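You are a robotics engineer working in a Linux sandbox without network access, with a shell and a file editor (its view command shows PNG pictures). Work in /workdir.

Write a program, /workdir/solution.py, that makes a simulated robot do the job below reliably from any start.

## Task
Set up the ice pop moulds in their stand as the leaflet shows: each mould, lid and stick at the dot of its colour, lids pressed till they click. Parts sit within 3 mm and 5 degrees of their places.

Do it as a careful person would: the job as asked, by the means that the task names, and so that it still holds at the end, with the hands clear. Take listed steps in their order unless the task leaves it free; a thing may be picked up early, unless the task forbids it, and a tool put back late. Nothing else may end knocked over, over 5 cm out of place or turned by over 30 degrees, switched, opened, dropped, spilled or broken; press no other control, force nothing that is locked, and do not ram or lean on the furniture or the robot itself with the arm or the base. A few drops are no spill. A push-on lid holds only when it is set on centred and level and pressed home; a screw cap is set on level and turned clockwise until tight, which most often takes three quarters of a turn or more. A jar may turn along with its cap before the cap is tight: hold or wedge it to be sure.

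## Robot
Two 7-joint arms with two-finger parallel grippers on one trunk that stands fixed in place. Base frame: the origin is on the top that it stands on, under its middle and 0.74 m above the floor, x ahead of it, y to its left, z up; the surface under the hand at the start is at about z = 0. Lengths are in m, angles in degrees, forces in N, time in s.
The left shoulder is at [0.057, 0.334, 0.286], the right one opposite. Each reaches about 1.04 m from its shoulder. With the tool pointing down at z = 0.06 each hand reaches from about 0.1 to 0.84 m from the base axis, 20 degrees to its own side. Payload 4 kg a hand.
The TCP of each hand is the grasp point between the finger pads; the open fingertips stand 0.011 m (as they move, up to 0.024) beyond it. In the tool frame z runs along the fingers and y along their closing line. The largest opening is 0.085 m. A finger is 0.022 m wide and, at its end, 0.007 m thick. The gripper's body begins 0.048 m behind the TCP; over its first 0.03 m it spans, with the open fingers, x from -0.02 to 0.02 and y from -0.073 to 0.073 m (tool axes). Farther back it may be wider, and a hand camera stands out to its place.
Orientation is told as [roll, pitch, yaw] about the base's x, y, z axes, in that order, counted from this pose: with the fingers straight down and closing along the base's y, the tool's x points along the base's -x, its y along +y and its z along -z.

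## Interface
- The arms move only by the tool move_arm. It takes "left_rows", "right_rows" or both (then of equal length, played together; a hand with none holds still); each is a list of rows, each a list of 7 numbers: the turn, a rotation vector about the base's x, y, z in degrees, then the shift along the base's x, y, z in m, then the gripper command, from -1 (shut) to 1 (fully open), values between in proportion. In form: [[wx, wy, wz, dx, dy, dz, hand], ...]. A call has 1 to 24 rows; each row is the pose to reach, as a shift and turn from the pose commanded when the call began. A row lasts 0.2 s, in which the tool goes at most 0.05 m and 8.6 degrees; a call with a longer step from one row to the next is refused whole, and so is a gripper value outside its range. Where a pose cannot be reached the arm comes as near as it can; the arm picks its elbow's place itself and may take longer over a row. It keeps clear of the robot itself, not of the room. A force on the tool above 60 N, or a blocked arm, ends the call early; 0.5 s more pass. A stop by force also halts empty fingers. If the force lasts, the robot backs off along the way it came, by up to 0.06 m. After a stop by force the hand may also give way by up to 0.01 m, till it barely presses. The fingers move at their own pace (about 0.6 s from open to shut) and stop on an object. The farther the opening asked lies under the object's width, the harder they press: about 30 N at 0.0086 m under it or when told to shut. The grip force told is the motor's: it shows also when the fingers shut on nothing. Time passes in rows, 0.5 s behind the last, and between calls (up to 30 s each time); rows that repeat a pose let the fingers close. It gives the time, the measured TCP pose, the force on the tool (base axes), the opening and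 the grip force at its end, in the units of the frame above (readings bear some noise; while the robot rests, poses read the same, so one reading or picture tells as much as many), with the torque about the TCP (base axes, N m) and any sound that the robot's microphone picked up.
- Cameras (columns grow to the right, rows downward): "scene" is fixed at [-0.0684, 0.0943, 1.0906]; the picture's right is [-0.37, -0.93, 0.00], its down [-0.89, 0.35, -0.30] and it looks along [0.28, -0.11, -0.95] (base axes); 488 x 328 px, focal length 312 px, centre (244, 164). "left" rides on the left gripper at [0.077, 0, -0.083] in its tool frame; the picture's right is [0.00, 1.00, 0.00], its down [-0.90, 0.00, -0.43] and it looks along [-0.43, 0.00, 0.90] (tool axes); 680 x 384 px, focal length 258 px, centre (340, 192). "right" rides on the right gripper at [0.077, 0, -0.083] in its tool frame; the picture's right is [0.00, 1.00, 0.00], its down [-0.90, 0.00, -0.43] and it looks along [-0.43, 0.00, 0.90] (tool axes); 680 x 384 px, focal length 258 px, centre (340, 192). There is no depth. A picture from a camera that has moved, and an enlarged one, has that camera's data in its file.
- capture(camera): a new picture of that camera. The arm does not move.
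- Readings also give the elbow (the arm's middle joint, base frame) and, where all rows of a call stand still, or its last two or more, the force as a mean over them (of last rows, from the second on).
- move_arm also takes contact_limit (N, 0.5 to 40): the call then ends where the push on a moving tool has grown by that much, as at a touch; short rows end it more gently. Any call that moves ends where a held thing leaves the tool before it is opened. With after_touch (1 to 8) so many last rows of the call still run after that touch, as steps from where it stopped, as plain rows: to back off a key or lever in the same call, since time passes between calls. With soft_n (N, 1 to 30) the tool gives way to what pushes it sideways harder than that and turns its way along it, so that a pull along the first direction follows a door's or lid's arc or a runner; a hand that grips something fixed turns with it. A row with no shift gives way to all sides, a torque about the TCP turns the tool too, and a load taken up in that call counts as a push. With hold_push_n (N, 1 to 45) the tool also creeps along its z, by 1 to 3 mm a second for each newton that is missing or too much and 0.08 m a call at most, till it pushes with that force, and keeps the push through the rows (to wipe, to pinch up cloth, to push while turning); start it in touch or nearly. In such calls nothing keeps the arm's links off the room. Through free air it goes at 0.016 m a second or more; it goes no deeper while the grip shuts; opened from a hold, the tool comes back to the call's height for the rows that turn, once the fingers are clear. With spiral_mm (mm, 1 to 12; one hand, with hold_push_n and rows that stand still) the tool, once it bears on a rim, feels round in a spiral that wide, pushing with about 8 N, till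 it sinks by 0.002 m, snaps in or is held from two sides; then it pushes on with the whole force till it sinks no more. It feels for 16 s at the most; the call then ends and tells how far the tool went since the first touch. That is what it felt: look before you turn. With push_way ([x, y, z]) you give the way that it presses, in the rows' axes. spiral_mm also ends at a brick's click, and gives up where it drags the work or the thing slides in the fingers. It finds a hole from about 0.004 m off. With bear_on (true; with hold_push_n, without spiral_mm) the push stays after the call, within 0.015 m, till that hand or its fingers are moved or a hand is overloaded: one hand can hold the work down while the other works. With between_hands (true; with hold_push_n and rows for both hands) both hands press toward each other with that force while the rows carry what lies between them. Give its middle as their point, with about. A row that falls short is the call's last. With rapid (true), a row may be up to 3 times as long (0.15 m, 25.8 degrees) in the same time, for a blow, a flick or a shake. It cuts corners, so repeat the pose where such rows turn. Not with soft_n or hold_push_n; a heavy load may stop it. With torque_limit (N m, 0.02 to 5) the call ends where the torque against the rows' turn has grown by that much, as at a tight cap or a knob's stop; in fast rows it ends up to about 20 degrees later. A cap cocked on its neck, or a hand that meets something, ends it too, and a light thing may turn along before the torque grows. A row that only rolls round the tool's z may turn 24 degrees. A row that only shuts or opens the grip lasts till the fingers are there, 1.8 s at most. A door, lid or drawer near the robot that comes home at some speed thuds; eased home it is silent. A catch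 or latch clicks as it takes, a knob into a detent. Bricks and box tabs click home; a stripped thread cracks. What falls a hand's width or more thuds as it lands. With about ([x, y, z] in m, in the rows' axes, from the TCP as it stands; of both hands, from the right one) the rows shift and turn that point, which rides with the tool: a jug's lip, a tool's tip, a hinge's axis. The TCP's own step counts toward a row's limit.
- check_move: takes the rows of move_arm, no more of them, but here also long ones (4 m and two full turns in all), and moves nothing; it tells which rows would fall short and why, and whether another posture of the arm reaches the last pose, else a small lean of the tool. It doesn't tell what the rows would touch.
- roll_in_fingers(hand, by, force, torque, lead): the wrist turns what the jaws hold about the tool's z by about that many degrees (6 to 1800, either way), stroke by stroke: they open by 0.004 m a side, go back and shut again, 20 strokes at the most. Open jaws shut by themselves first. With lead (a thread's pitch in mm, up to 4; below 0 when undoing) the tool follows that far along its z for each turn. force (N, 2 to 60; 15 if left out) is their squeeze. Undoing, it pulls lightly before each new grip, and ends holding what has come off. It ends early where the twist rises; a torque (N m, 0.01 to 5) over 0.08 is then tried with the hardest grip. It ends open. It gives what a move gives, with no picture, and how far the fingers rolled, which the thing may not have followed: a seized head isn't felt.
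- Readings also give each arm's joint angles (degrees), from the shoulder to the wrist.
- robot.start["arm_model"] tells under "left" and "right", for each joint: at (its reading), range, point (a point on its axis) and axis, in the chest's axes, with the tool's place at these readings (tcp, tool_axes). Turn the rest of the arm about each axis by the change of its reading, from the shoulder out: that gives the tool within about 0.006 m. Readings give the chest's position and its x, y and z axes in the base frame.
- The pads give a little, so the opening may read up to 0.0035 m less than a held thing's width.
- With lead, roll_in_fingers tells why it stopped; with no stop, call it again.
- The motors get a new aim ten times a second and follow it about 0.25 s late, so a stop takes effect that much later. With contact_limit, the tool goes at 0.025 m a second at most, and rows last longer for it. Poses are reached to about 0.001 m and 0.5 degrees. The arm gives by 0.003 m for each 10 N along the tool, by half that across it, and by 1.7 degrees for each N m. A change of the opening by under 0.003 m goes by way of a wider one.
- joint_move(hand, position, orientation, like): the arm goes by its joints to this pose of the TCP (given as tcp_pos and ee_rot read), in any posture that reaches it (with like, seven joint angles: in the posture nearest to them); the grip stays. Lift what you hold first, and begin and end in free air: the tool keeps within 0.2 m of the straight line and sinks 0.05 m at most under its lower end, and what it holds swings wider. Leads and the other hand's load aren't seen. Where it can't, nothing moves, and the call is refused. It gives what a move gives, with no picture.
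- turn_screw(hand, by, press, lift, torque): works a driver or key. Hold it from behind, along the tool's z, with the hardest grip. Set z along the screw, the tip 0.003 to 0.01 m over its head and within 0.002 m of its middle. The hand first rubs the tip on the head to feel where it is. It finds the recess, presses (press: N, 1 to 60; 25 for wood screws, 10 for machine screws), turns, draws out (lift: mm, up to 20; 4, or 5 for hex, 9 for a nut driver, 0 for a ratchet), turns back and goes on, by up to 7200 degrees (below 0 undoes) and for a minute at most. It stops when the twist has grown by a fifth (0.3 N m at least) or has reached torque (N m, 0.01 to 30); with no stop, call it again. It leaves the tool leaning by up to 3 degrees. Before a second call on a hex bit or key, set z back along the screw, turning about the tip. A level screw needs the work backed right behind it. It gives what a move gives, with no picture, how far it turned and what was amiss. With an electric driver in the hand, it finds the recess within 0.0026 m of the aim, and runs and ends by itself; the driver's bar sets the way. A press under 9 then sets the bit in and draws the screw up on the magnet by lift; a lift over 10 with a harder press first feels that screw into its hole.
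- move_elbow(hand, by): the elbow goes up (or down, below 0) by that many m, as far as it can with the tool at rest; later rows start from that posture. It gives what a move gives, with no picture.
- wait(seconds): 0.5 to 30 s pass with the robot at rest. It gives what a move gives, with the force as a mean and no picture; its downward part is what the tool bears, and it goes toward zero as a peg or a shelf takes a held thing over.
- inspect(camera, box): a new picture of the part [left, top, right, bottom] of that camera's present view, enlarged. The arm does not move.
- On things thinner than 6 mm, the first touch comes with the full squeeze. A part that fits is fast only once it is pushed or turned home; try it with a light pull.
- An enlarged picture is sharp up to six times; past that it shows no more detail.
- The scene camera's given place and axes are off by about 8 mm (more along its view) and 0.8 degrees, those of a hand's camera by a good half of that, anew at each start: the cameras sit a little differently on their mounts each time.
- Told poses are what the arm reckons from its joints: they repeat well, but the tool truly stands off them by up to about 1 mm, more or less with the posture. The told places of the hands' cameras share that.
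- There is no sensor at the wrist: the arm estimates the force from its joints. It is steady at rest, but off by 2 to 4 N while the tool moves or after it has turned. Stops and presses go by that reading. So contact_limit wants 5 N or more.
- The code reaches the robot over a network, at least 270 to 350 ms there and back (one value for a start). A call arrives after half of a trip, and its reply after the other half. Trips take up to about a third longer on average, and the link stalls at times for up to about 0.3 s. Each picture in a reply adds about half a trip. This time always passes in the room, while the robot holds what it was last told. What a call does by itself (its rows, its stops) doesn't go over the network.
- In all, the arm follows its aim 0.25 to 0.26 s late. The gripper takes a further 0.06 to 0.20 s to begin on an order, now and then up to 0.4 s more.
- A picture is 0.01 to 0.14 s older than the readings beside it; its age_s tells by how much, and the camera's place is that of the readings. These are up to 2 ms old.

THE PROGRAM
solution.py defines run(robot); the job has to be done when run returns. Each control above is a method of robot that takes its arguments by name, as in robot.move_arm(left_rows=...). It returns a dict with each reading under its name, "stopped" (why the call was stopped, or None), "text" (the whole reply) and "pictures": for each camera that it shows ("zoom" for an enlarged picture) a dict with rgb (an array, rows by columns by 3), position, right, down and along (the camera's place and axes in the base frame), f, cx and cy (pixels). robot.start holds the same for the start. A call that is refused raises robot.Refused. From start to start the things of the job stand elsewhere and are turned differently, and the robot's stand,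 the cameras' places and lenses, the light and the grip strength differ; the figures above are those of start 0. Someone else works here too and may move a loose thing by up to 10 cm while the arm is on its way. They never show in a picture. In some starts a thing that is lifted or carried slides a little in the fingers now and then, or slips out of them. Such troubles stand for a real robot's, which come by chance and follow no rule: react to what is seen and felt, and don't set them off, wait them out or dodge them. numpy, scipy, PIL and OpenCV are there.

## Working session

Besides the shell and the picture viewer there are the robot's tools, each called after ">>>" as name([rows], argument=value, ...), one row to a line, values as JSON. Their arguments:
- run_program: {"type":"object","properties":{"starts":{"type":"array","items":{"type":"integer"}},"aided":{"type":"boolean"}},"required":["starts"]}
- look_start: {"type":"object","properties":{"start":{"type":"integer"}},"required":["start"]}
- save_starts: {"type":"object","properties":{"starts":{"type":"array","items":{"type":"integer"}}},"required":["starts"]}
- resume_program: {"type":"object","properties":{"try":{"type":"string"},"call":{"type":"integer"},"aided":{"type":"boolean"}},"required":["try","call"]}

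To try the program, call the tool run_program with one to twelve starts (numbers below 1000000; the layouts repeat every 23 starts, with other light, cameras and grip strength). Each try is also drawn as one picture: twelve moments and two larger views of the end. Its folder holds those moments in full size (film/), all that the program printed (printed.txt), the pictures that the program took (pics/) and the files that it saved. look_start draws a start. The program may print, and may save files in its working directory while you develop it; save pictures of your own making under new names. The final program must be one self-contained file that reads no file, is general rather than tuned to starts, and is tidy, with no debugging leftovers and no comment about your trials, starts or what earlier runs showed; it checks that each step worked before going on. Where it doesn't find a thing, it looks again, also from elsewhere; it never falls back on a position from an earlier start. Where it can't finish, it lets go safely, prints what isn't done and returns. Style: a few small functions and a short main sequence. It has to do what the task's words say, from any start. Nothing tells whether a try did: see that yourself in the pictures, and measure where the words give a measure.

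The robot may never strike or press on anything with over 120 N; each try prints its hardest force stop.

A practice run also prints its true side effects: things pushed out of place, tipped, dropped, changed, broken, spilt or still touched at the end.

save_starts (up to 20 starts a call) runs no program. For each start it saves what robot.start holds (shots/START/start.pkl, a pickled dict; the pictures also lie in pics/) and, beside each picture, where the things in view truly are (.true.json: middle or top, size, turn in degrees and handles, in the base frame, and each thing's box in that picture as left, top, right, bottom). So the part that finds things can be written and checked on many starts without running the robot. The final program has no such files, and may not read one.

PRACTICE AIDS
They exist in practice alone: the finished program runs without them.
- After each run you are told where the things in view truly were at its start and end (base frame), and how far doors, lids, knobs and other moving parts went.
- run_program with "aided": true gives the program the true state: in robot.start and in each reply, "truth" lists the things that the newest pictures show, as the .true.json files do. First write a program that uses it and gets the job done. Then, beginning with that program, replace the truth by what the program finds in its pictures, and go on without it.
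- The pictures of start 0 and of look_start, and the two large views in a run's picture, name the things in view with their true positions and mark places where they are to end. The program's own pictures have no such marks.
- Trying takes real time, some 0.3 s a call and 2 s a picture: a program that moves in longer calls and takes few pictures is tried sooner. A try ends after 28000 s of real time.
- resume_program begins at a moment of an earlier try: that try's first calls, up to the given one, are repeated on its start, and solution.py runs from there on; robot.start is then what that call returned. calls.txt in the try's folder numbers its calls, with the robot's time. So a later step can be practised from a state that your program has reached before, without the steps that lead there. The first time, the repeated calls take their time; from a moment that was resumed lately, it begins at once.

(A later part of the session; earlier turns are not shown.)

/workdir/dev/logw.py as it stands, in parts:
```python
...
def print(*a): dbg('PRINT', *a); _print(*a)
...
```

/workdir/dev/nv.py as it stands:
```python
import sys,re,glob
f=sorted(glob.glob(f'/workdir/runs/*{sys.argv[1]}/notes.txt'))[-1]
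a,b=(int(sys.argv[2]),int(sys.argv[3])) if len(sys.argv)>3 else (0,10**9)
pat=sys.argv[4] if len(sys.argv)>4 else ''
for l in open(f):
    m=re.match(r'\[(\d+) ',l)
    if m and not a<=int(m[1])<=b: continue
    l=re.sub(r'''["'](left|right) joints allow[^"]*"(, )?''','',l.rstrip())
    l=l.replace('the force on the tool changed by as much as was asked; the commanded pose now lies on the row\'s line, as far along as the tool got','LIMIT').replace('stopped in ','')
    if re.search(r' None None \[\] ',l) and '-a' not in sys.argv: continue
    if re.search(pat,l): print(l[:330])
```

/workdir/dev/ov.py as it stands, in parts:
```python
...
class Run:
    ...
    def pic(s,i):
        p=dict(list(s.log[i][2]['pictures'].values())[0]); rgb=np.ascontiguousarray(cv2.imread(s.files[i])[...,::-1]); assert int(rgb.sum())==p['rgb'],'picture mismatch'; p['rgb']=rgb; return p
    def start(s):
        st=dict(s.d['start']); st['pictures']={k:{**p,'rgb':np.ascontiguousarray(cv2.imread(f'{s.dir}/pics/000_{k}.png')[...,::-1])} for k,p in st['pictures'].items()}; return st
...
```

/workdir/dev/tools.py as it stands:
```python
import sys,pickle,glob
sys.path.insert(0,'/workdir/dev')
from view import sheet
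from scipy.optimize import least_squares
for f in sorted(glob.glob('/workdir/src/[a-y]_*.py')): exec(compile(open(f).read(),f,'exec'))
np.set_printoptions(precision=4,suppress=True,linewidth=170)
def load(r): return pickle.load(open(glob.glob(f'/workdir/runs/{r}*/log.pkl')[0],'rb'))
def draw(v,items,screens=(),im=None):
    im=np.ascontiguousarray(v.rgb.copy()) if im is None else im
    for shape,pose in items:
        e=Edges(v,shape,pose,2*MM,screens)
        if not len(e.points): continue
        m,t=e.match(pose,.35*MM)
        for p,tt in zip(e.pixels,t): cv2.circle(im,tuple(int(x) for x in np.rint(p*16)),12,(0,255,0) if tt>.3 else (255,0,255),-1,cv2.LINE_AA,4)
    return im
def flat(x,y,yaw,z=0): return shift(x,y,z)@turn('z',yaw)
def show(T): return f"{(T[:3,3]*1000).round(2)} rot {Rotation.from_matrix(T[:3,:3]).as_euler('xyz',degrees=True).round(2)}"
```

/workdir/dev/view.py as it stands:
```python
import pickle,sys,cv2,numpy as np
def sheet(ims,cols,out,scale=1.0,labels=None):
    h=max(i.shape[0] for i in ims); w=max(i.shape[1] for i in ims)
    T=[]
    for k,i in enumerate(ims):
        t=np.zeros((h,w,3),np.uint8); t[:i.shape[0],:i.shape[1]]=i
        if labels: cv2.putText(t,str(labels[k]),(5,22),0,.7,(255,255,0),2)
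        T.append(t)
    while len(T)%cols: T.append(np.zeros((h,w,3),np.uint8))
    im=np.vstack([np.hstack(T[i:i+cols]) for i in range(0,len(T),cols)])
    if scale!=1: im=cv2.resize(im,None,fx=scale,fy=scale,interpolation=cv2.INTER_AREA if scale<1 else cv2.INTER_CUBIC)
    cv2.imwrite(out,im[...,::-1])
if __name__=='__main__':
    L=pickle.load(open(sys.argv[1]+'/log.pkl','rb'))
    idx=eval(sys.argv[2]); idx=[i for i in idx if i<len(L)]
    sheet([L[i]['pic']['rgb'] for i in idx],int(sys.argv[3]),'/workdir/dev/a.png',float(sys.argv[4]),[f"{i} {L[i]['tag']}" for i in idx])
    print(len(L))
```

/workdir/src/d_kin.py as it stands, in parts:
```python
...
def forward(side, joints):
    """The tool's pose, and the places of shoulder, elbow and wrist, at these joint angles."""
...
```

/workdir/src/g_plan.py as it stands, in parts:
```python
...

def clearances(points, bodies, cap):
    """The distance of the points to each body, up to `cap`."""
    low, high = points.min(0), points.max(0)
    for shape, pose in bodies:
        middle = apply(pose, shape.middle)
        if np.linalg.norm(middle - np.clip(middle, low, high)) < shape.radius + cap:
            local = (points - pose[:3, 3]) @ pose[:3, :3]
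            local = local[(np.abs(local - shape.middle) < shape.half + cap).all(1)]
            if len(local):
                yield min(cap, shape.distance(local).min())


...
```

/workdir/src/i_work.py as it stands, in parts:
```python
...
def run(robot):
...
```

```bash
cd /workdir && python3 dev/nv.py 012_start0 290 486 'choose|locate|PRINT|STICK|stop|LIMIT|heard|row|measure|right (8|15)' | cut -c1-260
```

```text
[297 t547] locate blue lid [203.8, -431.5, -0.6] r[-0.0, -0.1, -103.5]
[297 t547] choose ==== blue lid right w14 o28 lean24 cost1.6 at [203.8, -431.5, -0.6] r[-0.0, -0.1, -103.5]
[301 t557]     right 8.0 None [] [0.2118, -0.4329, 0.0394] F [-0.6, -0.6, 1.4] w 0.0283
[309 t566] measure_load [8.2, 0.7, 35.9] r[-162.1, 0.0, 90.5] q[-20.0, 40.0, -65.0, 111.0, 19.0, 70.0, -58.0]
[310 t568]     right 8.0 None [] [0.2838, -0.1739, 0.138] F [0.3, -1.3, 1.7] w 0.014
[311 t568] measure_load [9.9, 0.9, 37.5] r[-156.4, 0.4, 90.5] q[-19.0, 38.0, -64.0, 118.0, 24.0, 58.0, -60.0]
[312 t570]     right 8.0 None [] [0.2873, -0.1732, 0.1391] F [0.6, -0.4, 0.2] w 0.014
[313 t570] measure_load [10.0, 0.9, 37.5] r[-156.2, 0.6, 90.4] q[-18.0, 43.0, -63.0, 114.0, 22.0, 64.0, -58.0]
[314 t572]     right 8.0 None ['heard: snap'] [0.2873, -0.1737, 0.1287] F [-0.2, 0.5, 4.9] w 0.014
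[319 t578] choose ==== purple lid right w24 o38 lean12 cost1.7 at [451.6, -306.4, 0.8] r[-0.0, 0.3, 98.7]
[324 t589]     right 8.0 None [] [0.4508, -0.3017, 0.038] F [-0.7, -0.5, -0.5] w 0.038
[332 t597] measure_load [4.6, 0.8, 36.4] r[179.6, 11.9, 0.1] q[-20.0, 40.0, -87.0, 125.0, 44.0, 74.0, -5.0]
[333 t599]     right 8.0 None [] [0.2781, -0.2139, 0.1383] F [-0.5, -0.4, 1.5] w 0.0241
[334 t599] measure_load [4.7, 0.8, 36.3] r[179.6, 12.0, -0.0] q[-16.0, 42.0, -83.0, 128.0, 49.0, 70.0, -9.0]
[335 t601]     right 8.0 None ['heard: snap'] [0.2777, -0.2138, 0.1275] F [1.1, -0.1, 3.1] w 0.0241
[340 t607] choose ==== red stick right w6 o20 lean0 cost0.5 at [464.3, -512.8, 6.4] r[0.0, -0.2, 89.7]
[343 t612] fit STICK v1 0.98 d[0.9, -0.6, 0.2] r[-0.0, -0.9, 5.7]
[344 t616]     right 8.0 None [] [0.4649, -0.5138, 0.1195] F [0.0, -1.5, 0.9] w 0.0204
[345 t616] fit STICK v1 0.98 d[0.5, -0.6, 0.2] r[0.0, -0.3, -0.9]
[351 t625] fit STICK v1 0.99 d[0.0, -0.3, -0.2] r[-0.3, 0.1, -0.2]
[351 t625] measure_load [0.4, -0.0, 113.3] r[179.7, 0.4, -88.8] q[14.0, 30.0, -64.0, 93.0, 28.0, 75.0, -85.0]
[352 t628]     right 8.0 None [] [0.2901, 0.0127, 0.2311] F [0.0, 0.4, 0.5] w 0.0064
[353 t628] fit STICK v1 0.97 d[-0.1, -0.0, -0.1] r[-0.1, 0.1, -0.3]
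[353 t628] measure_load [0.4, 0.1, 113.4] r[179.6, 0.3, -88.5] q[15.0, 32.0, -62.0, 97.0, 29.0, 70.0, -86.0]
[354 t633]     right 8.0 None [] [0.2905, 0.0131, 0.1523] F [-0.1, -0.3, 1.2] w 0.0064
[355 t634]     right 15 None [] [0.2906, 0.0133, 0.1521] F [-1.2, -2.9, 13.7] w 0.0064
[359 t638] fit STICK v1 0.93 d[-0.2, -0.1, 0.9] r[-0.1, -0.1, 0.2]
[359 t638] choose ==== orange stick right w6 o20 lean0 cost0.1 at [458.2, -437.9, 7.8] r[0.4, -0.4, 99.3]
[362 t643] fit STICK v1 0.99 d[-0.5, -1.4, 0.3] r[-0.0, -0.8, -4.9]
[363 t646]     right 8.0 None [] [0.4602, -0.4397, 0.1209] F [-0.2, -0.5, 1.6] w 0.0208
[364 t646] fit STICK v1 0.96 d[0.0, -0.1, -0.4] r[0.0, -0.2, 0.3]
[371 t657] fit STICK v1 0.98 d[-0.2, -0.3, -0.4] r[-0.3, 0.2, -0.6]
[371 t657] measure_load [-0.1, 0.2, 113.9] r[179.8, 0.3, -89.4] q[5.0, 25.0, -67.0, 100.0, 24.0, 72.0, -81.0]
[372 t659]     right 8.0 None [] [0.2879, -0.0349, 0.2321] F [0.1, 0.0, 2.8] w 0.0064
[373 t659] fit STICK v1 0.98 d[-0.1, 0.2, -0.1] r[0.1, 0.1, -0.5]
[373 t659] measure_load [-0.3, 0.2, 114.0] r[179.9, 0.2, -89.0] q[6.0, 27.0, -65.0, 104.0, 25.0, 67.0, -81.0]
[374 t661]     right 8.0 None [] [0.2869, -0.0341, 0.2326] F [0.9, 0.2, -0.9] w 0.0064
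[375 t661] fit STICK v1 0.99 d[-0.0, -0.2, -0.3] r[-0.2, 0.0, -0.3]
[375 t661] measure_load [-0.1, 0.3, 114.3] r[179.6, 0.2, -88.7] q[6.0, 27.0, -65.0, 104.0, 26.0, 67.0, -81.0]
[376 t663]     right 8.0 None [] [0.2882, -0.0348, 0.2333] F [-0.9, 0.1, -0.3] w 0.0064
[377 t663] fit STICK v1 0.98 d[-0.0, 0.0, -0.1] r[-0.1, 0.0, -0.2]
[377 t663] measure_load [-0.1, 0.3, 114.4] r[179.6, 0.2, -88.5] q[6.0, 27.0, -65.0, 104.0, 26.0, 67.0, -80.0]
[378 t664]     right 8.0 None [] [0.2879, -0.0346, 0.2335] F [0.1, -0.2, -0.2] w 0.0064
[379 t664] fit STICK v1 0.99 d[-0.0, -0.1, -0.1] r[-0.1, 0.0, -0.1]
[379 t664] measure_load [0.0, 0.3, 114.5] r[179.5, 0.1, -88.3] q[5.0, 27.0, -66.0, 104.0, 26.0, 67.0, -81.0]
[380 t669]     right 8.0 None [] [0.2872, -0.0346, 0.1537] F [0.5, 0.3, 1.5] w 0.0064
[381 t670]     right 15 None [] [0.2875, -0.0343, 0.1535] F [-1.1, -2.2, 11.5] w 0.0064
[385 t674] fit STICK v1 0.94 d[0.4, -0.0, 0.4] r[-0.1, -0.0, 0.4]
[385 t674] choose ==== yellow stick right w6 o20 lean0 cost0.2 at [466.7, -545.0, 6.3] r[0.2, -0.1, 92.4]
[388 t680] fit STICK v1 0.73 d[-1.4, -1.2, 0.2] r[-0.1, 0.3, -5.1]
[389 t684]     right 8.0 None [] [0.4677, -0.5459, 0.1201] F [-0.7, 0.2, 0.8] w 0.02
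[390 t684] fit STICK v1 0.96 d[-1.5, -0.5, 0.7] r[0.1, 0.8, 6.4]
[397 t695] fit STICK v1 0.61 d[0.6, 18.3, -7.1] r[5.9, -0.1, 0.1]
[397 t695] measure_load [-17.2, 1.5, 120.1] r[-174.4, -0.5, -96.5] q[-9.0, 19.0, -71.0, 106.0, 18.0, 68.0, -76.0]
[398 t697]     right 8.0 None [] [0.2895, -0.0824, 0.2402] F [0.6, -0.1, 1.3] w 0.0064
[399 t697] fit STICK v1 0.62 d[0.5, 2.8, -1.3] r[0.9, -0.5, -0.0]
[399 t697] measure_load [-20.1, 1.3, 121.1] r[-173.5, -0.0, -96.4] q[-5.0, 17.0, -68.0, 112.0, 22.0, 61.0, -82.0]
[400 t699]     right 8.0 None [] [0.2909, -0.0835, 0.2411] F [-0.5, 0.4, -1.6] w 0.0064
[401 t699] fit STICK v1 0.76 d[-0.4, -3.5, 1.7] r[-1.2, -0.1, 0.3]
[401 t699] measure_load [-16.4, 1.2, 119.9] r[-174.7, 0.1, -96.7] q[-4.0, 16.0, -68.0, 112.0, 23.0, 61.0, -82.0]
[402 t700]     right 8.0 None [] [0.289, -0.0824, 0.24] F [0.1, -0.2, 0.7] w 0.0064
[403 t700] fit STICK v1 0.76 d[0.0, -1.2, 1.7] r[0.0, -0.1, -0.1]
[403 t700] measure_load [-15.0, 1.1, 118.3] r[-174.6, 0.3, -96.7] q[-4.0, 17.0, -68.0, 112.0, 23.0, 62.0, -82.0]
[404 t702]     right 8.0 None [] [0.2875, -0.0815, 0.2385] F [-0.4, -0.2, 0.1] w 0.0064
[405 t702] fit STICK v1 0.79 d[0.1, 0.8, -0.1] r[0.4, -0.1, -0.2]
[405 t702] measure_load [-15.9, 1.0, 118.3] r[-174.2, 0.3, -96.5] q[-4.0, 17.0, -67.0, 112.0, 23.0, 61.0, -83.0]
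[406 t704]     right 8.0 None [] [0.2878, -0.0826, 0.238] F [0.3, 0.9, -0.3] w 0.0064
[407 t706]     right 8.0 row 2 (right hand): LIMIT ["row 2 (right hand): LIMIT"] [0.2882, -0.0816, 0.2136] F [-0.4, -0.7, 1.4] w 0.0064
[408 t708]     right 15 row 1 (right hand): LIMIT ["row 1 (right hand): LIMIT"] [0.2886, -0.0816, 0.2134] F [1.2, -0.5, 1.9] w 0.0064
[409 t709]     right None row 3 (right hand): the force on the tool passed its limit at 78 N (the readings are from after the stop); the commanded pose is now the measured one ['stops so far: 1, the hardest at 78 N', 'row 3 (right hand): the force on the tool 
[410 t711]     right None None ['stops so far: 1, the hardest at 78 N'] [0.2911, -0.0762, 0.1923] F [-0.6, -0.8, -0.1] w 0.012
[411 t712]     right None None ['stops so far: 1, the hardest at 78 N'] [0.2885, -0.0819, 0.2043] F [0.7, -0.1, -1.5] w 0.012
[412 t712] fit STICK v1 0.51 d[-1.8, 0.9, 3.6] r[0.4, 0.2, 0.2]
[412 t712] choose ==== green stick right w6 o20 lean0 cost0.1 at [452.8, -363.9, 8.2] r[-0.1, -0.5, 98.5]
[413 t714]     right None None ['stops so far: 1, the hardest at 78 N'] [0.2885, -0.0817, 0.204] F [0.7, -0.4, -1.2] w 0.0208
[414 t717]     right None None ['stops so far: 1, the hardest at 78 N'] [0.4528, -0.3646, 0.1714] F [1.1, 0.1, 0.0] w 0.0208
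[415 t717] fit STICK v1 0.75 d[-0.5, -1.9, -0.1] r[0.1, -0.2, -1.0]
[416 t722]     right 8.0 None ['stops so far: 1, the hardest at 78 N'] [0.4544, -0.3661, 0.1217] F [-0.7, -0.9, 0.0] w 0.0208
[417 t722] fit STICK v1 0.93 d[1.2, -0.0, -0.2] r[0.1, -1.0, -2.3]
[418 t723]     right None None ['stops so far: 1, the hardest at 78 N'] [0.4544, -0.3657, 0.1216] F [-0.7, -0.3, 0.0] w 0.0064
[419 t725]     right None None ['stops so far: 1, the hardest at 78 N'] [0.4542, -0.3662, 0.1671] F [-0.6, 0.3, -1.3] w 0.0064
[420 t726]     right None None ['stops so far: 1, the hardest at 78 N'] [0.4542, -0.366, 0.1945] F [-0.1, -0.8, -1.5] w 0.0064
[421 t729]     right None None ['stops so far: 1, the hardest at 78 N'] [0.2835, -0.1255, 0.2626] F [0.0, -1.0, -1.8] w 0.0064
[423 t731]     right None None ['stops so far: 1, the hardest at 78 N'] [0.282, -0.1249, 0.2622] F [0.0, -1.0, -1.7] w 0.0064
[424 t731] fit STICK v1 0.69 d[-0.5, 12.8, -6.2] r[3.4, 0.4, -0.4]
[424 t731] measure_load [-12.1, -0.1, 120.3] r[-176.9, 0.7, -87.3] q[-20.0, 13.0, -74.0, 111.0, 14.0, 67.0, -60.0]
[425 t733]     right 8.0 None ['stops so far: 1, the hardest at 78 N'] [0.2882, -0.1252, 0.2386] F [0.0, 1.0, 1.9] w 0.0064
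[426 t733] fit STICK v1 0.79 d[-0.6, 3.8, -1.6] r[1.3, 0.6, -0.5]
[426 t733] measure_load [-16.0, 0.3, 121.6] r[-175.6, 0.1, -86.8] q[-17.0, 14.0, -71.0, 115.0, 17.0, 61.0, -62.0]
[427 t735]     right 8.0 None ['stops so far: 1, the hardest at 78 N'] [0.2893, -0.1266, 0.2401] F [-1.2, 0.9, -0.5] w 0.0064
[428 t735] fit STICK v1 0.76 d[-0.1, 1.0, 0.8] r[0.8, 0.1, -0.4]
[428 t735] measure_load [-16.9, 0.4, 120.8] r[-174.7, -0.1, -86.4] q[-19.0, 12.0, -72.0, 116.0, 17.0, 60.0, -61.0]
[429 t737]     right 8.0 None ['stops so far: 1, the hardest at 78 N'] [0.2881, -0.1261, 0.2397] F [0.3, -0.6, 0.0] w 0.0064
[430 t737] fit STICK v1 0.75 d[0.0, -0.2, 0.7] r[0.2, -0.0, -0.3]
[430 t737] measure_load [-16.6, 0.3, 120.1] r[-174.5, -0.1, -86.1] q[-20.0, 11.0, -73.0, 116.0, 16.0, 59.0, -60.0]
[431 t740]     right 8.0 row 2 (right hand): LIMIT ['stops so far: 1, the hardest at 78 N', "row 2 (right hand): LIMIT"] [0.2886, -0.1263, 0.2156] F [0.6, 0.5, 1.4] w 0.0064
[432 t741]     right 15 row 1 (right hand): LIMIT ['stops so far: 1, the hardest at 78 N', "row 1 (right hand): LIMIT"] [0.2892, -0.1259, 0.2153] F [-1.0, -0.2, 1.9] w 0.0064
[433 t743]     right None row 3 (right hand): the force on the tool passed its limit at 86 N (the readings are from after the stop); the commanded pose is now the measured one ['stops so far: 2, the hardest at 86 N', 'row 3 (right hand): the force on the tool 
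[434 t744]     right None None ['heard: thud', 'stops so far: 2, the hardest at 86 N'] [0.2938, -0.1211, 0.1935] F [-0.2, -1.4, 0.7] w 0.012
[435 t746]     right None None ['stops so far: 2, the hardest at 86 N'] [0.289, -0.1254, 0.2052] F [0.6, -1.1, -0.5] w 0.012
[436 t746] fit STICK v1 0.46 d[2.5, 1.1, 6.1] r[0.1, -0.2, 0.3]
[436 t746] choose ==== blue stick right w6 o20 lean0 cost0.1 at [461.6, -474.8, 7.2] r[-0.0, -0.4, 99.4]
[437 t747]     right None None ['stops so far: 2, the hardest at 86 N'] [0.2886, -0.1256, 0.2053] F [0.2, -1.4, -0.1] w 0.02
[438 t750]     right None None ['stops so far: 2, the hardest at 86 N'] [0.461, -0.476, 0.1709] F [1.0, 0.6, 0.2] w 0.02
[439 t750] fit STICK v1 0.96 d[-0.6, -1.4, 0.3] r[0.1, -0.8, -4.9]
[440 t754]     right 8.0 None ['stops so far: 2, the hardest at 86 N'] [0.4626, -0.477, 0.1208] F [-0.2, -1.0, 2.0] w 0.02
[441 t754] fit STICK v1 0.97 d[0.0, -0.1, -0.0] r[0.0, -0.2, -0.1]
[442 t756]     right None None ['stops so far: 2, the hardest at 86 N'] [0.4628, -0.4773, 0.1212] F [-0.3, -0.9, 1.3] w 0.0064
[443 t758]     right None None ['stops so far: 2, the hardest at 86 N'] [0.4628, -0.4772, 0.1663] F [-1.0, -1.0, -1.8] w 0.0064
[444 t759]     right None None ['stops so far: 2, the hardest at 86 N'] [0.4629, -0.4766, 0.2585] F [-0.3, -1.3, -1.0] w 0.0064
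[445 t762]     right None None ['stops so far: 2, the hardest at 86 N'] [0.2791, -0.1716, 0.2612] F [0.3, -1.6, -1.3] w 0.0064
[447 t764]     right None None ['stops so far: 2, the hardest at 86 N'] [0.2773, -0.1726, 0.2609] F [0.1, -1.9, -1.1] w 0.0064
[448 t764] fit STICK v1 0.99 d[-0.2, 0.4, 0.4] r[0.4, 0.1, -0.7]
[448 t764] measure_load [-0.8, 0.2, 113.2] r[-179.4, 0.1, -89.2] q[-44.0, -5.0, -73.0, 117.0, -4.0, 64.0, -31.0]
[449 t767]     right 8.0 None ['stops so far: 2, the hardest at 86 N'] [0.2787, -0.1725, 0.231] F [-1.6, 0.6, 2.0] w 0.0064
[450 t767] fit STICK v1 0.99 d[0.1, -0.3, -0.4] r[-0.4, -0.1, -0.4]
[450 t767] measure_load [-0.4, 0.1, 113.6] r[-179.7, 0.2, -88.8] q[-35.0, 6.0, -74.0, 120.0, 7.0, 58.0, -46.0]
[451 t768]     right 8.0 None ['stops so far: 2, the hardest at 86 N'] [0.2801, -0.1725, 0.2312] F [-0.1, 0.0, -0.9] w 0.0064
[452 t768] fit STICK v1 0.99 d[-0.1, -0.2, -0.4] r[-0.3, 0.1, -0.2]
[452 t768] measure_load [-0.2, 0.2, 114.0] r[180.0, 0.2, -88.6] q[-33.0, 8.0, -74.0, 120.0, 8.0, 59.0, -47.0]
[453 t773]     right 8.0 row 3 (right hand): LIMIT ['stops so far: 2, the hardest at 86 N', "row 3 (right hand): LIMIT"] [0.2798, -0.1726, 0.153] F [0.8, -0.5, 2.4] w 0.0064
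[454 t775]     right 15 row 1 (right hand): LIMIT ['stops so far: 2, the hardest at 86 N', "row 1 (right hand): LIMIT"] [0.2802, -0.1725, 0.1529] F [0.2, -0.2, 0.6] w 0.0064
[455 t776]     right None None ['stops so far: 2, the hardest at 86 N'] [0.2802, -0.1724, 0.1529] F [0.4, 0.0, 0.2] w 0.0064
[456 t777]     right None None ['stops so far: 2, the hardest at 86 N'] [0.2802, -0.1724, 0.1529] F [0.1, 0.2, -0.6] w 0.012
[457 t779]     right None None ['stops so far: 2, the hardest at 86 N'] [0.2799, -0.173, 0.1977] F [0.7, 1.5, -3.3] w 0.012
[458 t779] fit STICK v1 0.92 d[-0.2, -1.0, 1.5] r[0.0, 0.1, 0.8]
[458 t779] choose ==== purple stick right w6 o20 lean0 cost0.1 at [455.6, -400.5, 8.3] r[0.0, -0.4, 95.8]
[459 t781]     right None None ['stops so far: 2, the hardest at 86 N'] [0.2798, -0.1727, 0.1975] F [0.9, 1.4, -3.0] w 0.02
[460 t784]     right None None ['stops so far: 2, the hardest at 86 N'] [0.4549, -0.4007, 0.1713] F [-0.2, 0.7, -1.2] w 0.02
[461 t784] fit STICK v1 0.90 d[-1.6, -1.8, 0.2] r[0.1, -1.0, -0.3]
[462 t788]     right 8.0 None ['stops so far: 2, the hardest at 86 N'] [0.4581, -0.4057, 0.1221] F [0.3, 1.0, 0.4] w 0.02
[463 t788] fit STICK v1 0.96 d[0.7, -0.0, -0.6] r[0.1, -0.6, -0.9]
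[464 t790]     right None None ['stops so far: 2, the hardest at 86 N'] [0.4581, -0.4053, 0.1221] F [0.0, 1.5, 0.7] w 0.0064
[465 t792]     right None None ['stops so far: 2, the hardest at 86 N'] [0.4583, -0.4056, 0.1675] F [-0.1, 0.0, -1.2] w 0.0064
[466 t793]     right None None ['stops so far: 2, the hardest at 86 N'] [0.4578, -0.4057, 0.1943] F [0.1, 0.8, -2.2] w 0.0064
[467 t796]     right None None ['stops so far: 2, the hardest at 86 N'] [0.2761, -0.2169, 0.2609] F [1.8, -0.2, -0.9] w 0.0064
[469 t797]     right None None ['stops so far: 2, the hardest at 86 N'] [0.2749, -0.2184, 0.2604] F [1.3, 0.4, -0.7] w 0.0064
[470 t797] fit STICK v1 0.88 d[0.1, 5.1, -4.1] r[0.8, 0.1, -0.4]
[470 t797] measure_load [-6.1, -0.3, 118.2] r[-178.9, 0.4, -88.3] q[-50.0, -14.0, -62.0, 120.0, -13.0, 66.0, -8.0]
[471 t800]     right 8.0 None ['stops so far: 2, the hardest at 86 N'] [0.2798, -0.2186, 0.2365] F [-0.8, -0.3, 2.1] w 0.0064
[472 t800] fit STICK v1 0.98 d[0.1, -5.2, 3.2] r[-1.3, 0.1, -0.4]
[472 t800] measure_load [-0.8, -0.1, 115.2] r[179.8, 0.3, -87.9] q[-54.0, -10.0, -70.0, 123.0, -10.0, 60.0, -12.0]
[473 t802]     right 8.0 None ['stops so far: 2, the hardest at 86 N'] [0.2786, -0.2188, 0.2334] F [0.0, 0.5, -0.2] w 0.0064
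[474 t802] fit STICK v1 1.00 d[-0.0, 0.2, 0.4] r[0.3, -0.0, -0.2]
[474 t802] measure_load [-1.0, -0.2, 114.8] r[-179.9, 0.3, -87.7] q[-55.0, -8.0, -72.0, 123.0, -9.0, 60.0, -13.0]
[475 t803]     right 8.0 None ['stops so far: 2, the hardest at 86 N'] [0.2787, -0.2188, 0.2321] F [-0.4, -0.4, -0.7] w 0.0064
[476 t803] fit STICK v1 0.99 d[-0.1, -0.2, -0.3] r[-0.3, 0.0, -0.1]
[476 t803] measure_load [-0.8, -0.1, 115.1] r[179.8, 0.3, -87.6] q[-55.0, -8.0, -72.0, 123.0, -8.0, 60.0, -14.0]
[477 t805]     right 8.0 None ['stops so far: 2, the hardest at 86 N'] [0.278, -0.2187, 0.2335] F [0.3, 0.2, -1.3] w 0.0064
[478 t805] fit STICK v1 0.94 d[-0.1, 0.3, 0.3] r[0.3, 0.1, -0.0]
[478 t805] measure_load [-1.1, -0.0, 114.8] r[-179.8, 0.3, -87.6] q[-59.0, -7.0, -77.0, 122.0, -7.0, 61.0, -15.0]
[479 t806]     right 8.0 None ['stops so far: 2, the hardest at 86 N'] [0.2784, -0.2182, 0.2335] F [-0.4, -0.6, 0.1] w 0.0064
[480 t811]     right 8.0 row 3 (right hand): LIMIT ['stops so far: 2, the hardest at 86 N', "row 3 (right hand): LIMIT"] [0.2777, -0.2188, 0.1539] F [-0.2, 0.4, 1.5] w 0.0064
[481 t812]     right 15 row 1 (right hand): LIMIT ['stops so far: 2, the hardest at 86 N', "row 1 (right hand): LIMIT"] [0.2781, -0.2178, 0.1538] F [0.1, -0.5, -0.6] w 0.0064
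[482 t813]     right None None ['stops so far: 2, the hardest at 86 N'] [0.279, -0.2189, 0.1538] F [0.6, 0.0, -1.5] w 0.0064
[483 t814]     right None None ['stops so far: 2, the hardest at 86 N'] [0.2789, -0.2189, 0.1537] F [0.6, -0.1, -1.7] w 0.012
[484 t816]     right None None ['stops so far: 2, the hardest at 86 N'] [0.2791, -0.2192, 0.1983] F [0.7, -0.7, -3.2] w 0.012
[485 t816] fit STICK v1 0.77 d[-0.4, -1.0, 1.1] r[-0.0, -0.0, 0.6]
[486 t820]     right None None ['stops so far: 2, the hardest at 86 N'] [0.2675, -0.3854, 0.5283] F [1.3, -0.2, -2.5] w 0.012
```

```bash
cd /workdir/dev && python3 ov.py 012_start0 "[388,390,397,405,424,430,470,474]" 2 1.0
```

```text
(no output)
```

View /workdir/dev/a.png

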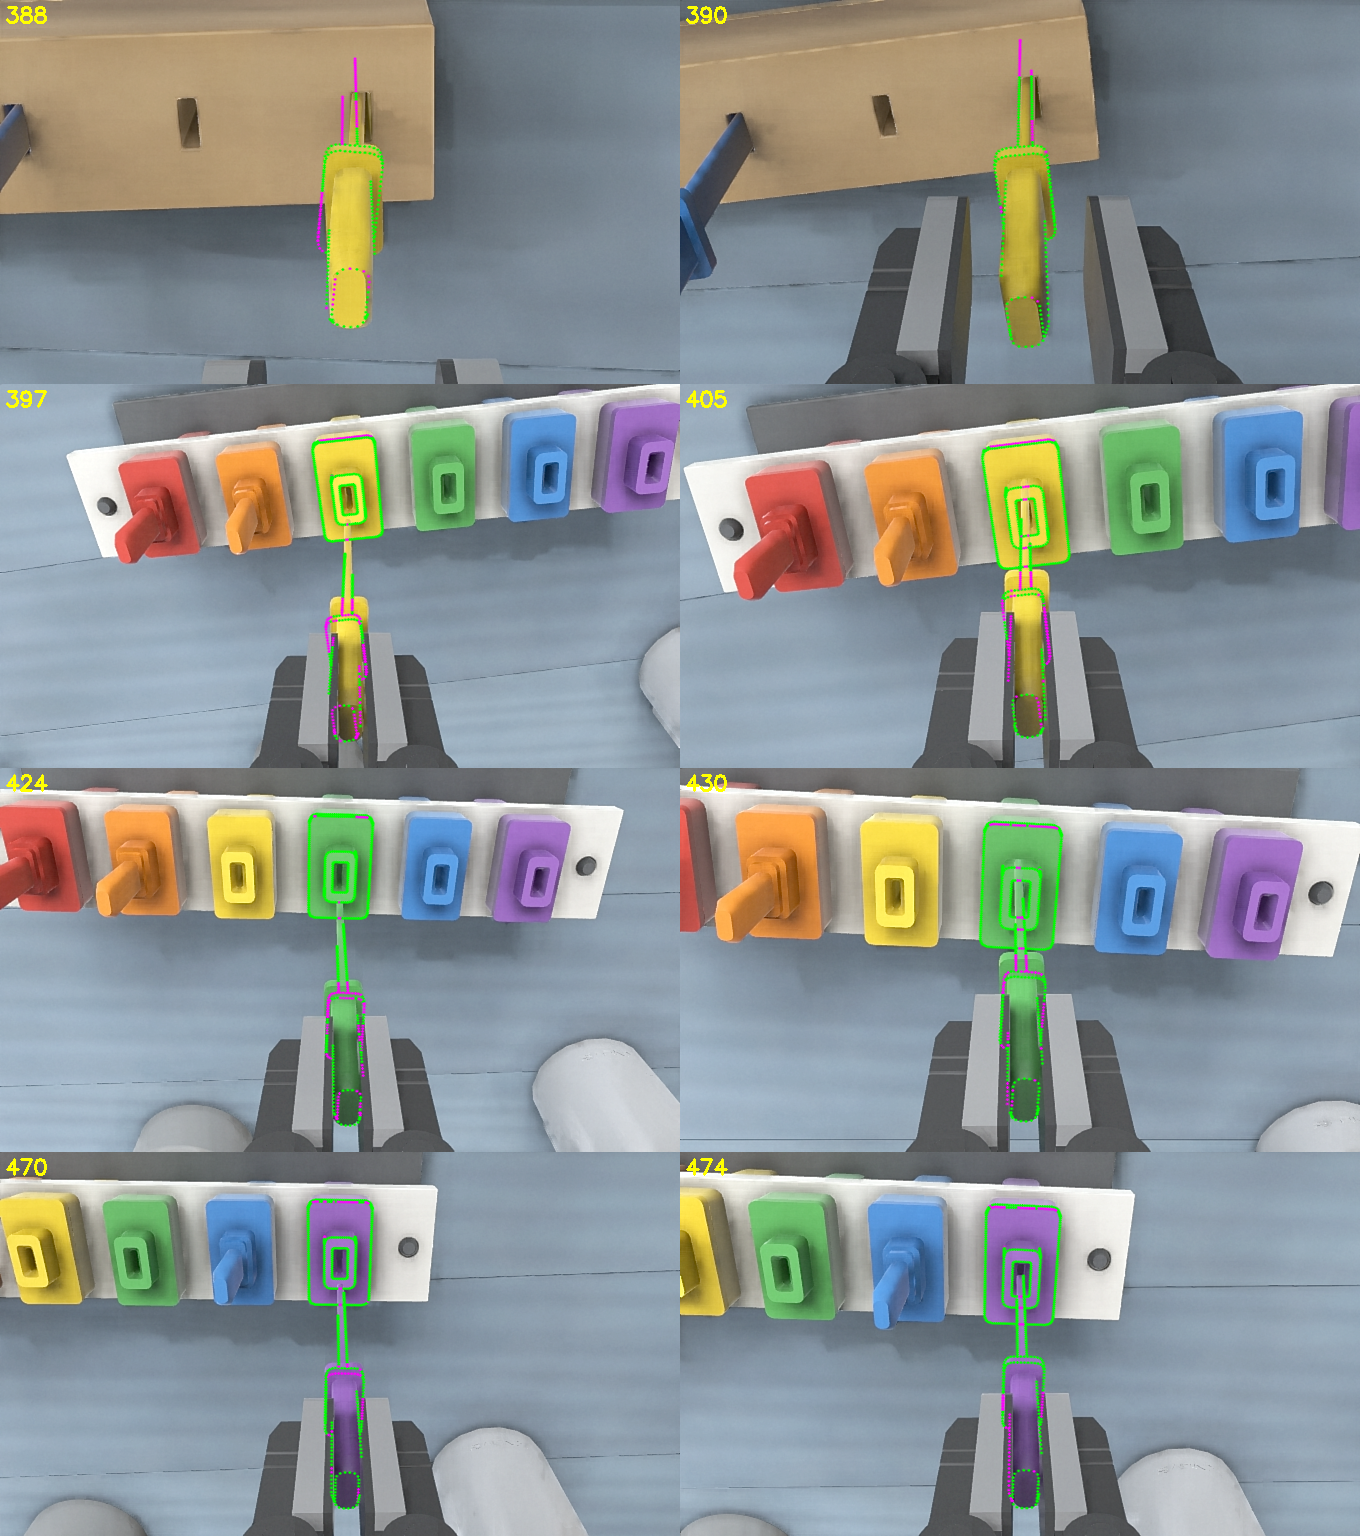

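```bash
cd /workdir && ls runs/012_start17 && cat > dev/replay.py <<'E'
import tools
from ov import *
G=tools.__dict__
class Done(BaseException): pass
class Replay:
    class Refused(Exception): pass
    def __init__(s,run,stop=None): s.r=run; s.start=run.start(); s.i=0; s.stop=len(run.log) if stop is None else stop
    def __getattr__(s,name):
        def call(**kw):
            if s.i>=s.stop or s.r.log[s.i][0]!=name: raise Done(f'{s.i} {name}')
            rep=s.r.log[s.i][2]; s.i+=1
            if isinstance(rep,tuple): raise s.Refused(rep[1])
            rep=dict(rep)
            if name in('capture','inspect'): rep['pictures']={k:s.r.pic(s.i-1) for k in rep['pictures']}
            return rep
        return call
def replay(name,stop=None):
    """returns the locals of the frames at the stop, innermost last, by function name"""
    robot=Replay(Run(name),stop)
    try: G['run'](robot)
    except (Done,Exception) as e:
        print('stopped',robot.i,repr(e)); tb=e.__traceback__; fr={}
        while tb: fr[tb.tb_frame.f_code.co_name]=dict(tb.tb_frame.f_locals); tb=tb.tb_next
        return fr
E
cat > dev/r1.py <<'E'
from replay import *
fr=replay('012_start17'); L=fr['route']; hand=L['hand']; goal=L['goal']; bodies=L['bodies']
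print(show(hand.pose),hand.joints,show(goal))
sc=fr['run']['scene']; print(show(sc.leaflet.pose)); print(fr['install']['plan'])
for h in (0.05,0.08,0.115,0.145,0.175,0.23):
    (first,start),(last,end)=L['above'](hand.pose,h),L['above'](goal,h); print(h,first[2,3],last[2,3],start,end)
    if end is None: continue
    steps=np.linspace(start,end,3+int(np.abs(end-start).max()/4)); path=[forward(hand.side,q)[0] for q in steps]
    print(np.array([L['clearance'](p,q) for p,q in zip(path,steps)])*1000); print(np.array([p[2,3] for p in path]))
E
cd dev && time python3 r1.py; python3 nv.py 012_start17 190 240 'choose|locate|PRINT|LID|stop|LIMIT|heard|row|measure|t (8|35)' | cut -c1-220
```

```text
calls.txt
film
film.png
log.pkl
notes.txt
pics
printed.txt
solution.py
yellow lid: no clear way for the left hand
stopped 238 Trouble('no clear way for the left hand')
[ 174.12 -299.39   83.05] rot [-179.87   12.28  -25.  ] [ 65.3  67.5 -34.5  41.2  21.5  83.5 -60.9] [ 276.32 -113.21  165.59] rot [-179.26   12.07  -88.84]
[514.87 -99.63   0.17] rot [ -0.33  -0.17 -91.58]
Plan(hand=<tools.Hand object at 0x7f89bf3470e0>, grasp=Grasp(tool=array([[-0.9781,  0.    ,  0.2079, -0.0032],
       [ 0.    ,  1.    ,  0.    ,  0.    ],
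       [-0.2079,  0.    , -0.9781,  0.0371],
       [ 0.    ,  0.    ,  0.    ,  1.    ]]), width=0.024, cost=1.0), opening=0.038, twist=array([[-1., -0.,  0.,  0.],
       [ 0., -1.,  0.,  0.],
       [ 0.,  0.,  1.,  0.],
       [ 0.,  0.,  0.,  1.]]), cost=np.float64(2.1614130457326732))
0.05 0.08721773731001967 0.16559351561018426 [ 75.2267  63.62    -0.      41.5656  -9.3954  82.9308 -48.3919] [67.1897 39.8424  0.     76.5806  5.302  74.6079 19.8276]
[15.9728 20.     20.     18.7157 16.0733 15.6172 11.3004  6.1298  5.573   2.419   0.6527  4.5312  8.3837 11.758   9.163   8.335  10.8991 13.405  15.8516 18.2376]
[0.0872 0.0918 0.0963 0.1008 0.1052 0.1096 0.114  0.1184 0.1226 0.1269 0.1311 0.1352 0.1393 0.1432 0.1472 0.151  0.1548 0.1585 0.1621 0.1656]
0.08 0.11721773731001967 0.16559351561018426 [ 75.2267  62.1732   0.      39.1646  -9.3387  86.7274 -49.0206] [67.1897 39.8424  0.     76.5806  5.302  74.6079 19.8276]
[12.7398  9.9626  7.3899  5.0249  2.8712  3.9318 11.5427 12.2484 12.4449 11.0694 13.4589 15.6023 13.2536 10.8485  8.3885  8.9644 11.3609 13.7059 15.9985 18.2376]
[0.1172 0.12   0.1228 0.1256 0.1283 0.1311 0.1338 0.1365 0.1391 0.1417 0.1443 0.1469 0.1494 0.1519 0.1543 0.1567 0.159  0.1612 0.1634 0.1656]
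0.115 0.13492683310414172 0.16559351561018426 [ 75.2267  61.49     0.      37.3873  -9.3244  89.1552 -49.4197] [67.1897 39.8424  0.     76.5806  5.302  74.6079 19.8276]
[ 7.2674  4.7535  2.4466  0.3503  1.4679  3.5268 10.917  12.6993 13.999  16.0062 17.2868 15.0507 12.7601 10.4164  8.021   9.2604 11.5783 13.8477 16.0678 18.2376]
[0.1349 0.1367 0.1385 0.1403 0.142  0.1438 0.1455 0.1472 0.1489 0.1505 0.1522 0.1538 0.1554 0.157  0.1585 0.16   0.1615 0.1629 0.1643 0.1656]
0.145 0.13263592889826378 0.1824174072732052 [ 75.2267  61.5705   0.      37.6338  -9.3253  88.8326 -49.3668] [67.1897 38.8366  0.     75.1402  5.2452 77.0438 20.0595]
[ 7.9753  5.1428  2.518   0.1045  0.9057  3.8173  6.7166 10.2092  8.2692 16.3816 16.3585 13.9901 11.5628  9.0781  8.3951 10.8466 13.2449 15.5891 17.878  20.    ]
[0.1326 0.1356 0.1385 0.1414 0.1443 0.1472 0.15   0.1528 0.1555 0.1582 0.1609 0.1635 0.1661 0.1686 0.171  0.1734 0.1758 0.1781 0.1803 0.1824]
0.175 0.11534502469238583 0.2124174072732052 [ 75.2267  62.2532   0.      39.336   -9.3412  86.4792 -48.9797] [67.1897 37.2606  0.     72.2276  5.168  81.5139 20.4739]
[13.3185  9.6663  6.2272  3.0047  2.9753  4.1273  7.508   8.5541  8.6761 16.8036 15.3924 12.7676 10.0734  7.7019 10.4102 13.0544 15.6333 18.1454 20.     20.    ]
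[0.1153 0.1211 0.1268 0.1324 0.138  0.1436 0.149  0.1544 0.1598 0.165  0.1702 0.1753 0.1803 0.1852 0.19   0.1947 0.1993 0.2038 0.2082 0.2124]
0.23 0.12909502469238585 0.26741740727320523 [ 75.2267  61.6997  -0.      38.0047  -9.3273  88.3391 -49.2857] [67.1897 35.1633  0.     65.648   5.1113 90.1562 21.2526]
[ 9.0695  4.6617  0.476  -3.4835 -3.508  -5.4077 -7.2606  0.5924  8.5896 15.2303  8.8088  6.632   8.1451 20.     20.     20.     20.     20.     20.     20.    ]
[0.1291 0.1372 0.1453 0.1533 0.1612 0.1691 0.1768 0.1845 0.192  0.1995 0.2069 0.2141 0.2212 0.2282 0.2351 0.2418 0.2484 0.2549 0.2612 0.2674]
[192 t332] fit LID v1 1.00 d[-1.0, 0.4, -1.4] r[-0.4, 0.0, -0.1]
[193 t336]     right 8.0 None [] [0.2715, -0.4127, 0.0366] F [0.1, -0.3, -0.1] w 0.0281
[194 t336] fit LID v1 0.99 d[0.5, 0.4, -0.1] r[-0.1, 0.0, -0.0]
[201 t345] fit LID v1 0.82 d[0.5, 0.3, 4.0] r[7.4, -0.1, 0.4]
[201 t345] measure_load [3.4, -0.6, 33.7] r[175.1, -0.2, -90.1] q[15.0, 34.0, -48.0, 103.0, 17.0, 61.0, -68.0]
[202 t348]     right 8.0 None [] [0.2706, -0.0191, 0.1322] F [0.4, -0.1, -1.0] w 0.014
[203 t348] fit LID v1 1.00 d[0.2, -0.7, -4.0] r[-7.4, -0.2, 0.2]
[203 t348] measure_load [4.4, -0.7, 37.6] r[167.8, 0.0, -90.3] q[22.0, 32.0, -44.0, 111.0, 23.0, 50.0, -76.0]
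[204 t350]     right 8.0 None [] [0.2749, -0.0191, 0.1359] F [-0.9, 0.2, -0.2] w 0.014
[205 t350] fit LID v1 1.00 d[0.0, -0.0, -0.0] r[-0.1, -0.1, 0.0]
[205 t350] measure_load [4.4, -0.7, 37.6] r[167.7, 0.1, -90.3] q[18.0, 36.0, -46.0, 106.0, 18.0, 56.0, -70.0]
[206 t352]     right 8.0 None ['heard: snap'] [0.2751, -0.0187, 0.1256] F [-0.7, 0.7, 3.0] w 0.014
[207 t353]     right 35 None [] [0.2755, -0.0184, 0.1252] F [-1.0, -6.3, 29.8] w 0.014
[211 t357] fit LID v1 1.00 d[0.7, -0.8, 0.2] r[0.4, -0.0, -0.4]
[211 t357] choose ==== orange lid right w14 o28 lean12 cost1.0 at [296.6, -501.6, -1.2] r[-0.3, 0.0, 120.4]
[214 t363] fit LID v1 1.00 d[0.3, 1.7, 0.1] r[0.1, 0.0, 0.8]
[215 t366]     right 8.0 None [] [0.2978, -0.4999, 0.0361] F [0.8, -0.4, -0.3] w 0.0281
[216 t366] fit LID v1 0.99 d[0.0, 0.1, -0.1] r[-0.0, 0.0, 0.1]
[222 t374] fit LID v1 0.99 d[0.6, 0.2, -0.2] r[0.0, 0.1, -0.1]
[222 t374] measure_load [3.8, -0.6, 37.7] r[168.4, -0.3, -90.2] q[9.0, 30.0, -49.0, 109.0, 15.0, 58.0, -63.0]
[223 t377]     right 8.0 None [] [0.2818, -0.0661, 0.1371] F [-0.3, 1.5, 0.2] w 0.014
[224 t377] fit LID v1 0.98 d[0.0, 0.0, 0.0] r[0.1, 0.1, -0.1]
[224 t377] measure_load [3.7, -0.6, 37.7] r[168.4, -0.4, -90.1] q[9.0, 33.0, -48.0, 112.0, 18.0, 53.0, -64.0]
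[225 t379]     right 8.0 row 1 (right hand): LIMIT ["row 1 (right hand): LIMIT"] [0.2823, -0.0654, 0.1306] F [0.8, -0.8, 1.8] w 0.014
[226 t381]     right 35 row 1 (right hand): LIMIT ["row 1 (right hand): LIMIT"] [0.2823, -0.0653, 0.1292] F [0.9, -1.2, 4.7] w 0.014
[230 t386] fit LID v1 0.71 d[-0.8, -2.2, 4.3] r[0.6, 0.5, -0.6]
[230 t386] choose ==== yellow lid left w24 o38 lean12 cost2.2 at [173.0, -296.6, 0.1] r[-0.0, -0.1, 155.0]
[234 t397] fit LID v1 1.00 d[0.8, 2.1, 0.9] r[0.0, 0.0, 0.2]
[235 t401]     left 8.0 None [] [0.1749, -0.2989, 0.0381] F [0.4, 0.4, 0.3] w 0.038
[236 t401] fit LID v1 1.00 d[-0.1, -0.0, -0.1] r[0.0, 0.0, 0.0]
[238 t404] PRINT yellow lid: no clear way for the left hand
real	0m26.432s
user	0m42.166s
sys	0m0.811s
```

```bash
cd /workdir/dev && python3 nv.py 012_start17 217 230 '' -a | cut -c1-200; python3 ov.py 012_start17 "[201,203,222,224,230,211]" 2 1.0
```

```text
[217 t368]     right None None [] [0.298, -0.5001, 0.0362] F [0.8, -0.4, -0.9] w 0.014
[218 t370]     right None None [] [0.298, -0.501, 0.0814] F [-0.6, 0.5, -1.7] w 0.014
[219 t371]     right None None [] [0.2978, -0.5003, 0.1179] F [0.8, 0.8, -2.0] w 0.014
[220 t374]     right None None [] [0.2787, -0.0643, 0.1663] F [0.7, -1.1, -0.8] w 0.014
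[221 t374] fit RACK v1 0.78 d[0.0, 0.2, -0.4] r[0.1, 0.0, 0.0]
[222 t374] fit LID v1 0.99 d[0.6, 0.2, -0.2] r[0.0, 0.1, -0.1]
[222 t374] measure_load [3.8, -0.6, 37.7] r[168.4, -0.3, -90.2] q[9.0, 30.0, -49.0, 109.0, 15.0, 58.0, -63.0]
[222 t374] fit MOULD v1 0.66 d[-0.2, 1.9, 0.3] r[-0.0, 0.3, 0.4]
[223 t377]     right 8.0 None [] [0.2818, -0.0661, 0.1371] F [-0.3, 1.5, 0.2] w 0.014
[224 t377] fit LID v1 0.98 d[0.0, 0.0, 0.0] r[0.1, 0.1, -0.1]
[224 t377] measure_load [3.7, -0.6, 37.7] r[168.4, -0.4, -90.1] q[9.0, 33.0, -48.0, 112.0, 18.0, 53.0, -64.0]
[224 t377] fit MOULD v2 0.69 d[-0.7, -0.2, 0.3] r[-0.1, 0.5, 0.1]
[225 t379]     right 8.0 row 1 (right hand): LIMIT ["row 1 (right hand): LIMIT"] [0.2823, -0.0654, 0.1306] F [0.8, -0.8, 1.8] w 0.014
[226 t381]     right 35 row 1 (right hand): LIMIT ["row 1 (right hand): LIMIT"] [0.2823, -0.0653, 0.1292] F [0.9, -1.2, 4.7] w 0.014
[227 t382]     right None None [] [0.282, -0.0656, 0.1291] F [2.6, -1.3, 12.4] w 0.014
[228 t384]     right None None [] [0.2815, -0.0658, 0.1298] F [-0.2, 0.8, 1.5] w 0.02
[229 t386]     right None None [] [0.2802, -0.0664, 0.1701] F [-0.3, -0.3, 0.0] w 0.02
[230 t386] fit LID v1 0.71 d[-0.8, -2.2, 4.3] r[0.6, 0.5, -0.6]
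[230 t386] choose ==== yellow lid left w24 o38 lean12 cost2.2 at [173.0, -296.6, 0.1] r[-0.0, -0.1, 155.0]
  File "solution.py", line 1223, in run
    try: _run(Spy(robot))
         ~~~~^^^^^^^^^^^^
  File "solution.py", line 1167, in run
    install(scene, part)
    ~~~~~~~^^^^^^^^^^^^^
  File "solution.py", line 1153, in install
    insert(scene, part, plan)
    ~~~~~~^^^^^^^^^^^^^^^^^^^
  File "solution.py", line 1131, in insert
    seat = line_up(scene, part, plan)
  File "solution.py", line 1108, in line_up
    sight_stand(scene, hand, [over(0.035, y) for y in ((-0.075, 0.075) if part is scene.plate else (0,))])
    ~~~~~~~~~~~^^^^^^^^^^^^^^^^^^^^^^^^^^^^^^^^^^^^^^^^^^^^^^^^^^^^^^^^^^^^^^^^^^^^^^^^^^^^^^^^^^^^^^^^^^^
  File "solution.py", line 1089, in sight_stand
    scene.travel(hand, vantage)
    ~~~~~~~~~~~~^^^^^^^^^^^^^^^
  File "solution.py", line 950, in travel
    path = route(hand, goal, self.obstacles(hand))
  File "solution.py", line 892, in route
    raise Trouble(f"no clear way for the {hand.name} hand")
<run_path>.Trouble: no clear way for the left hand
```

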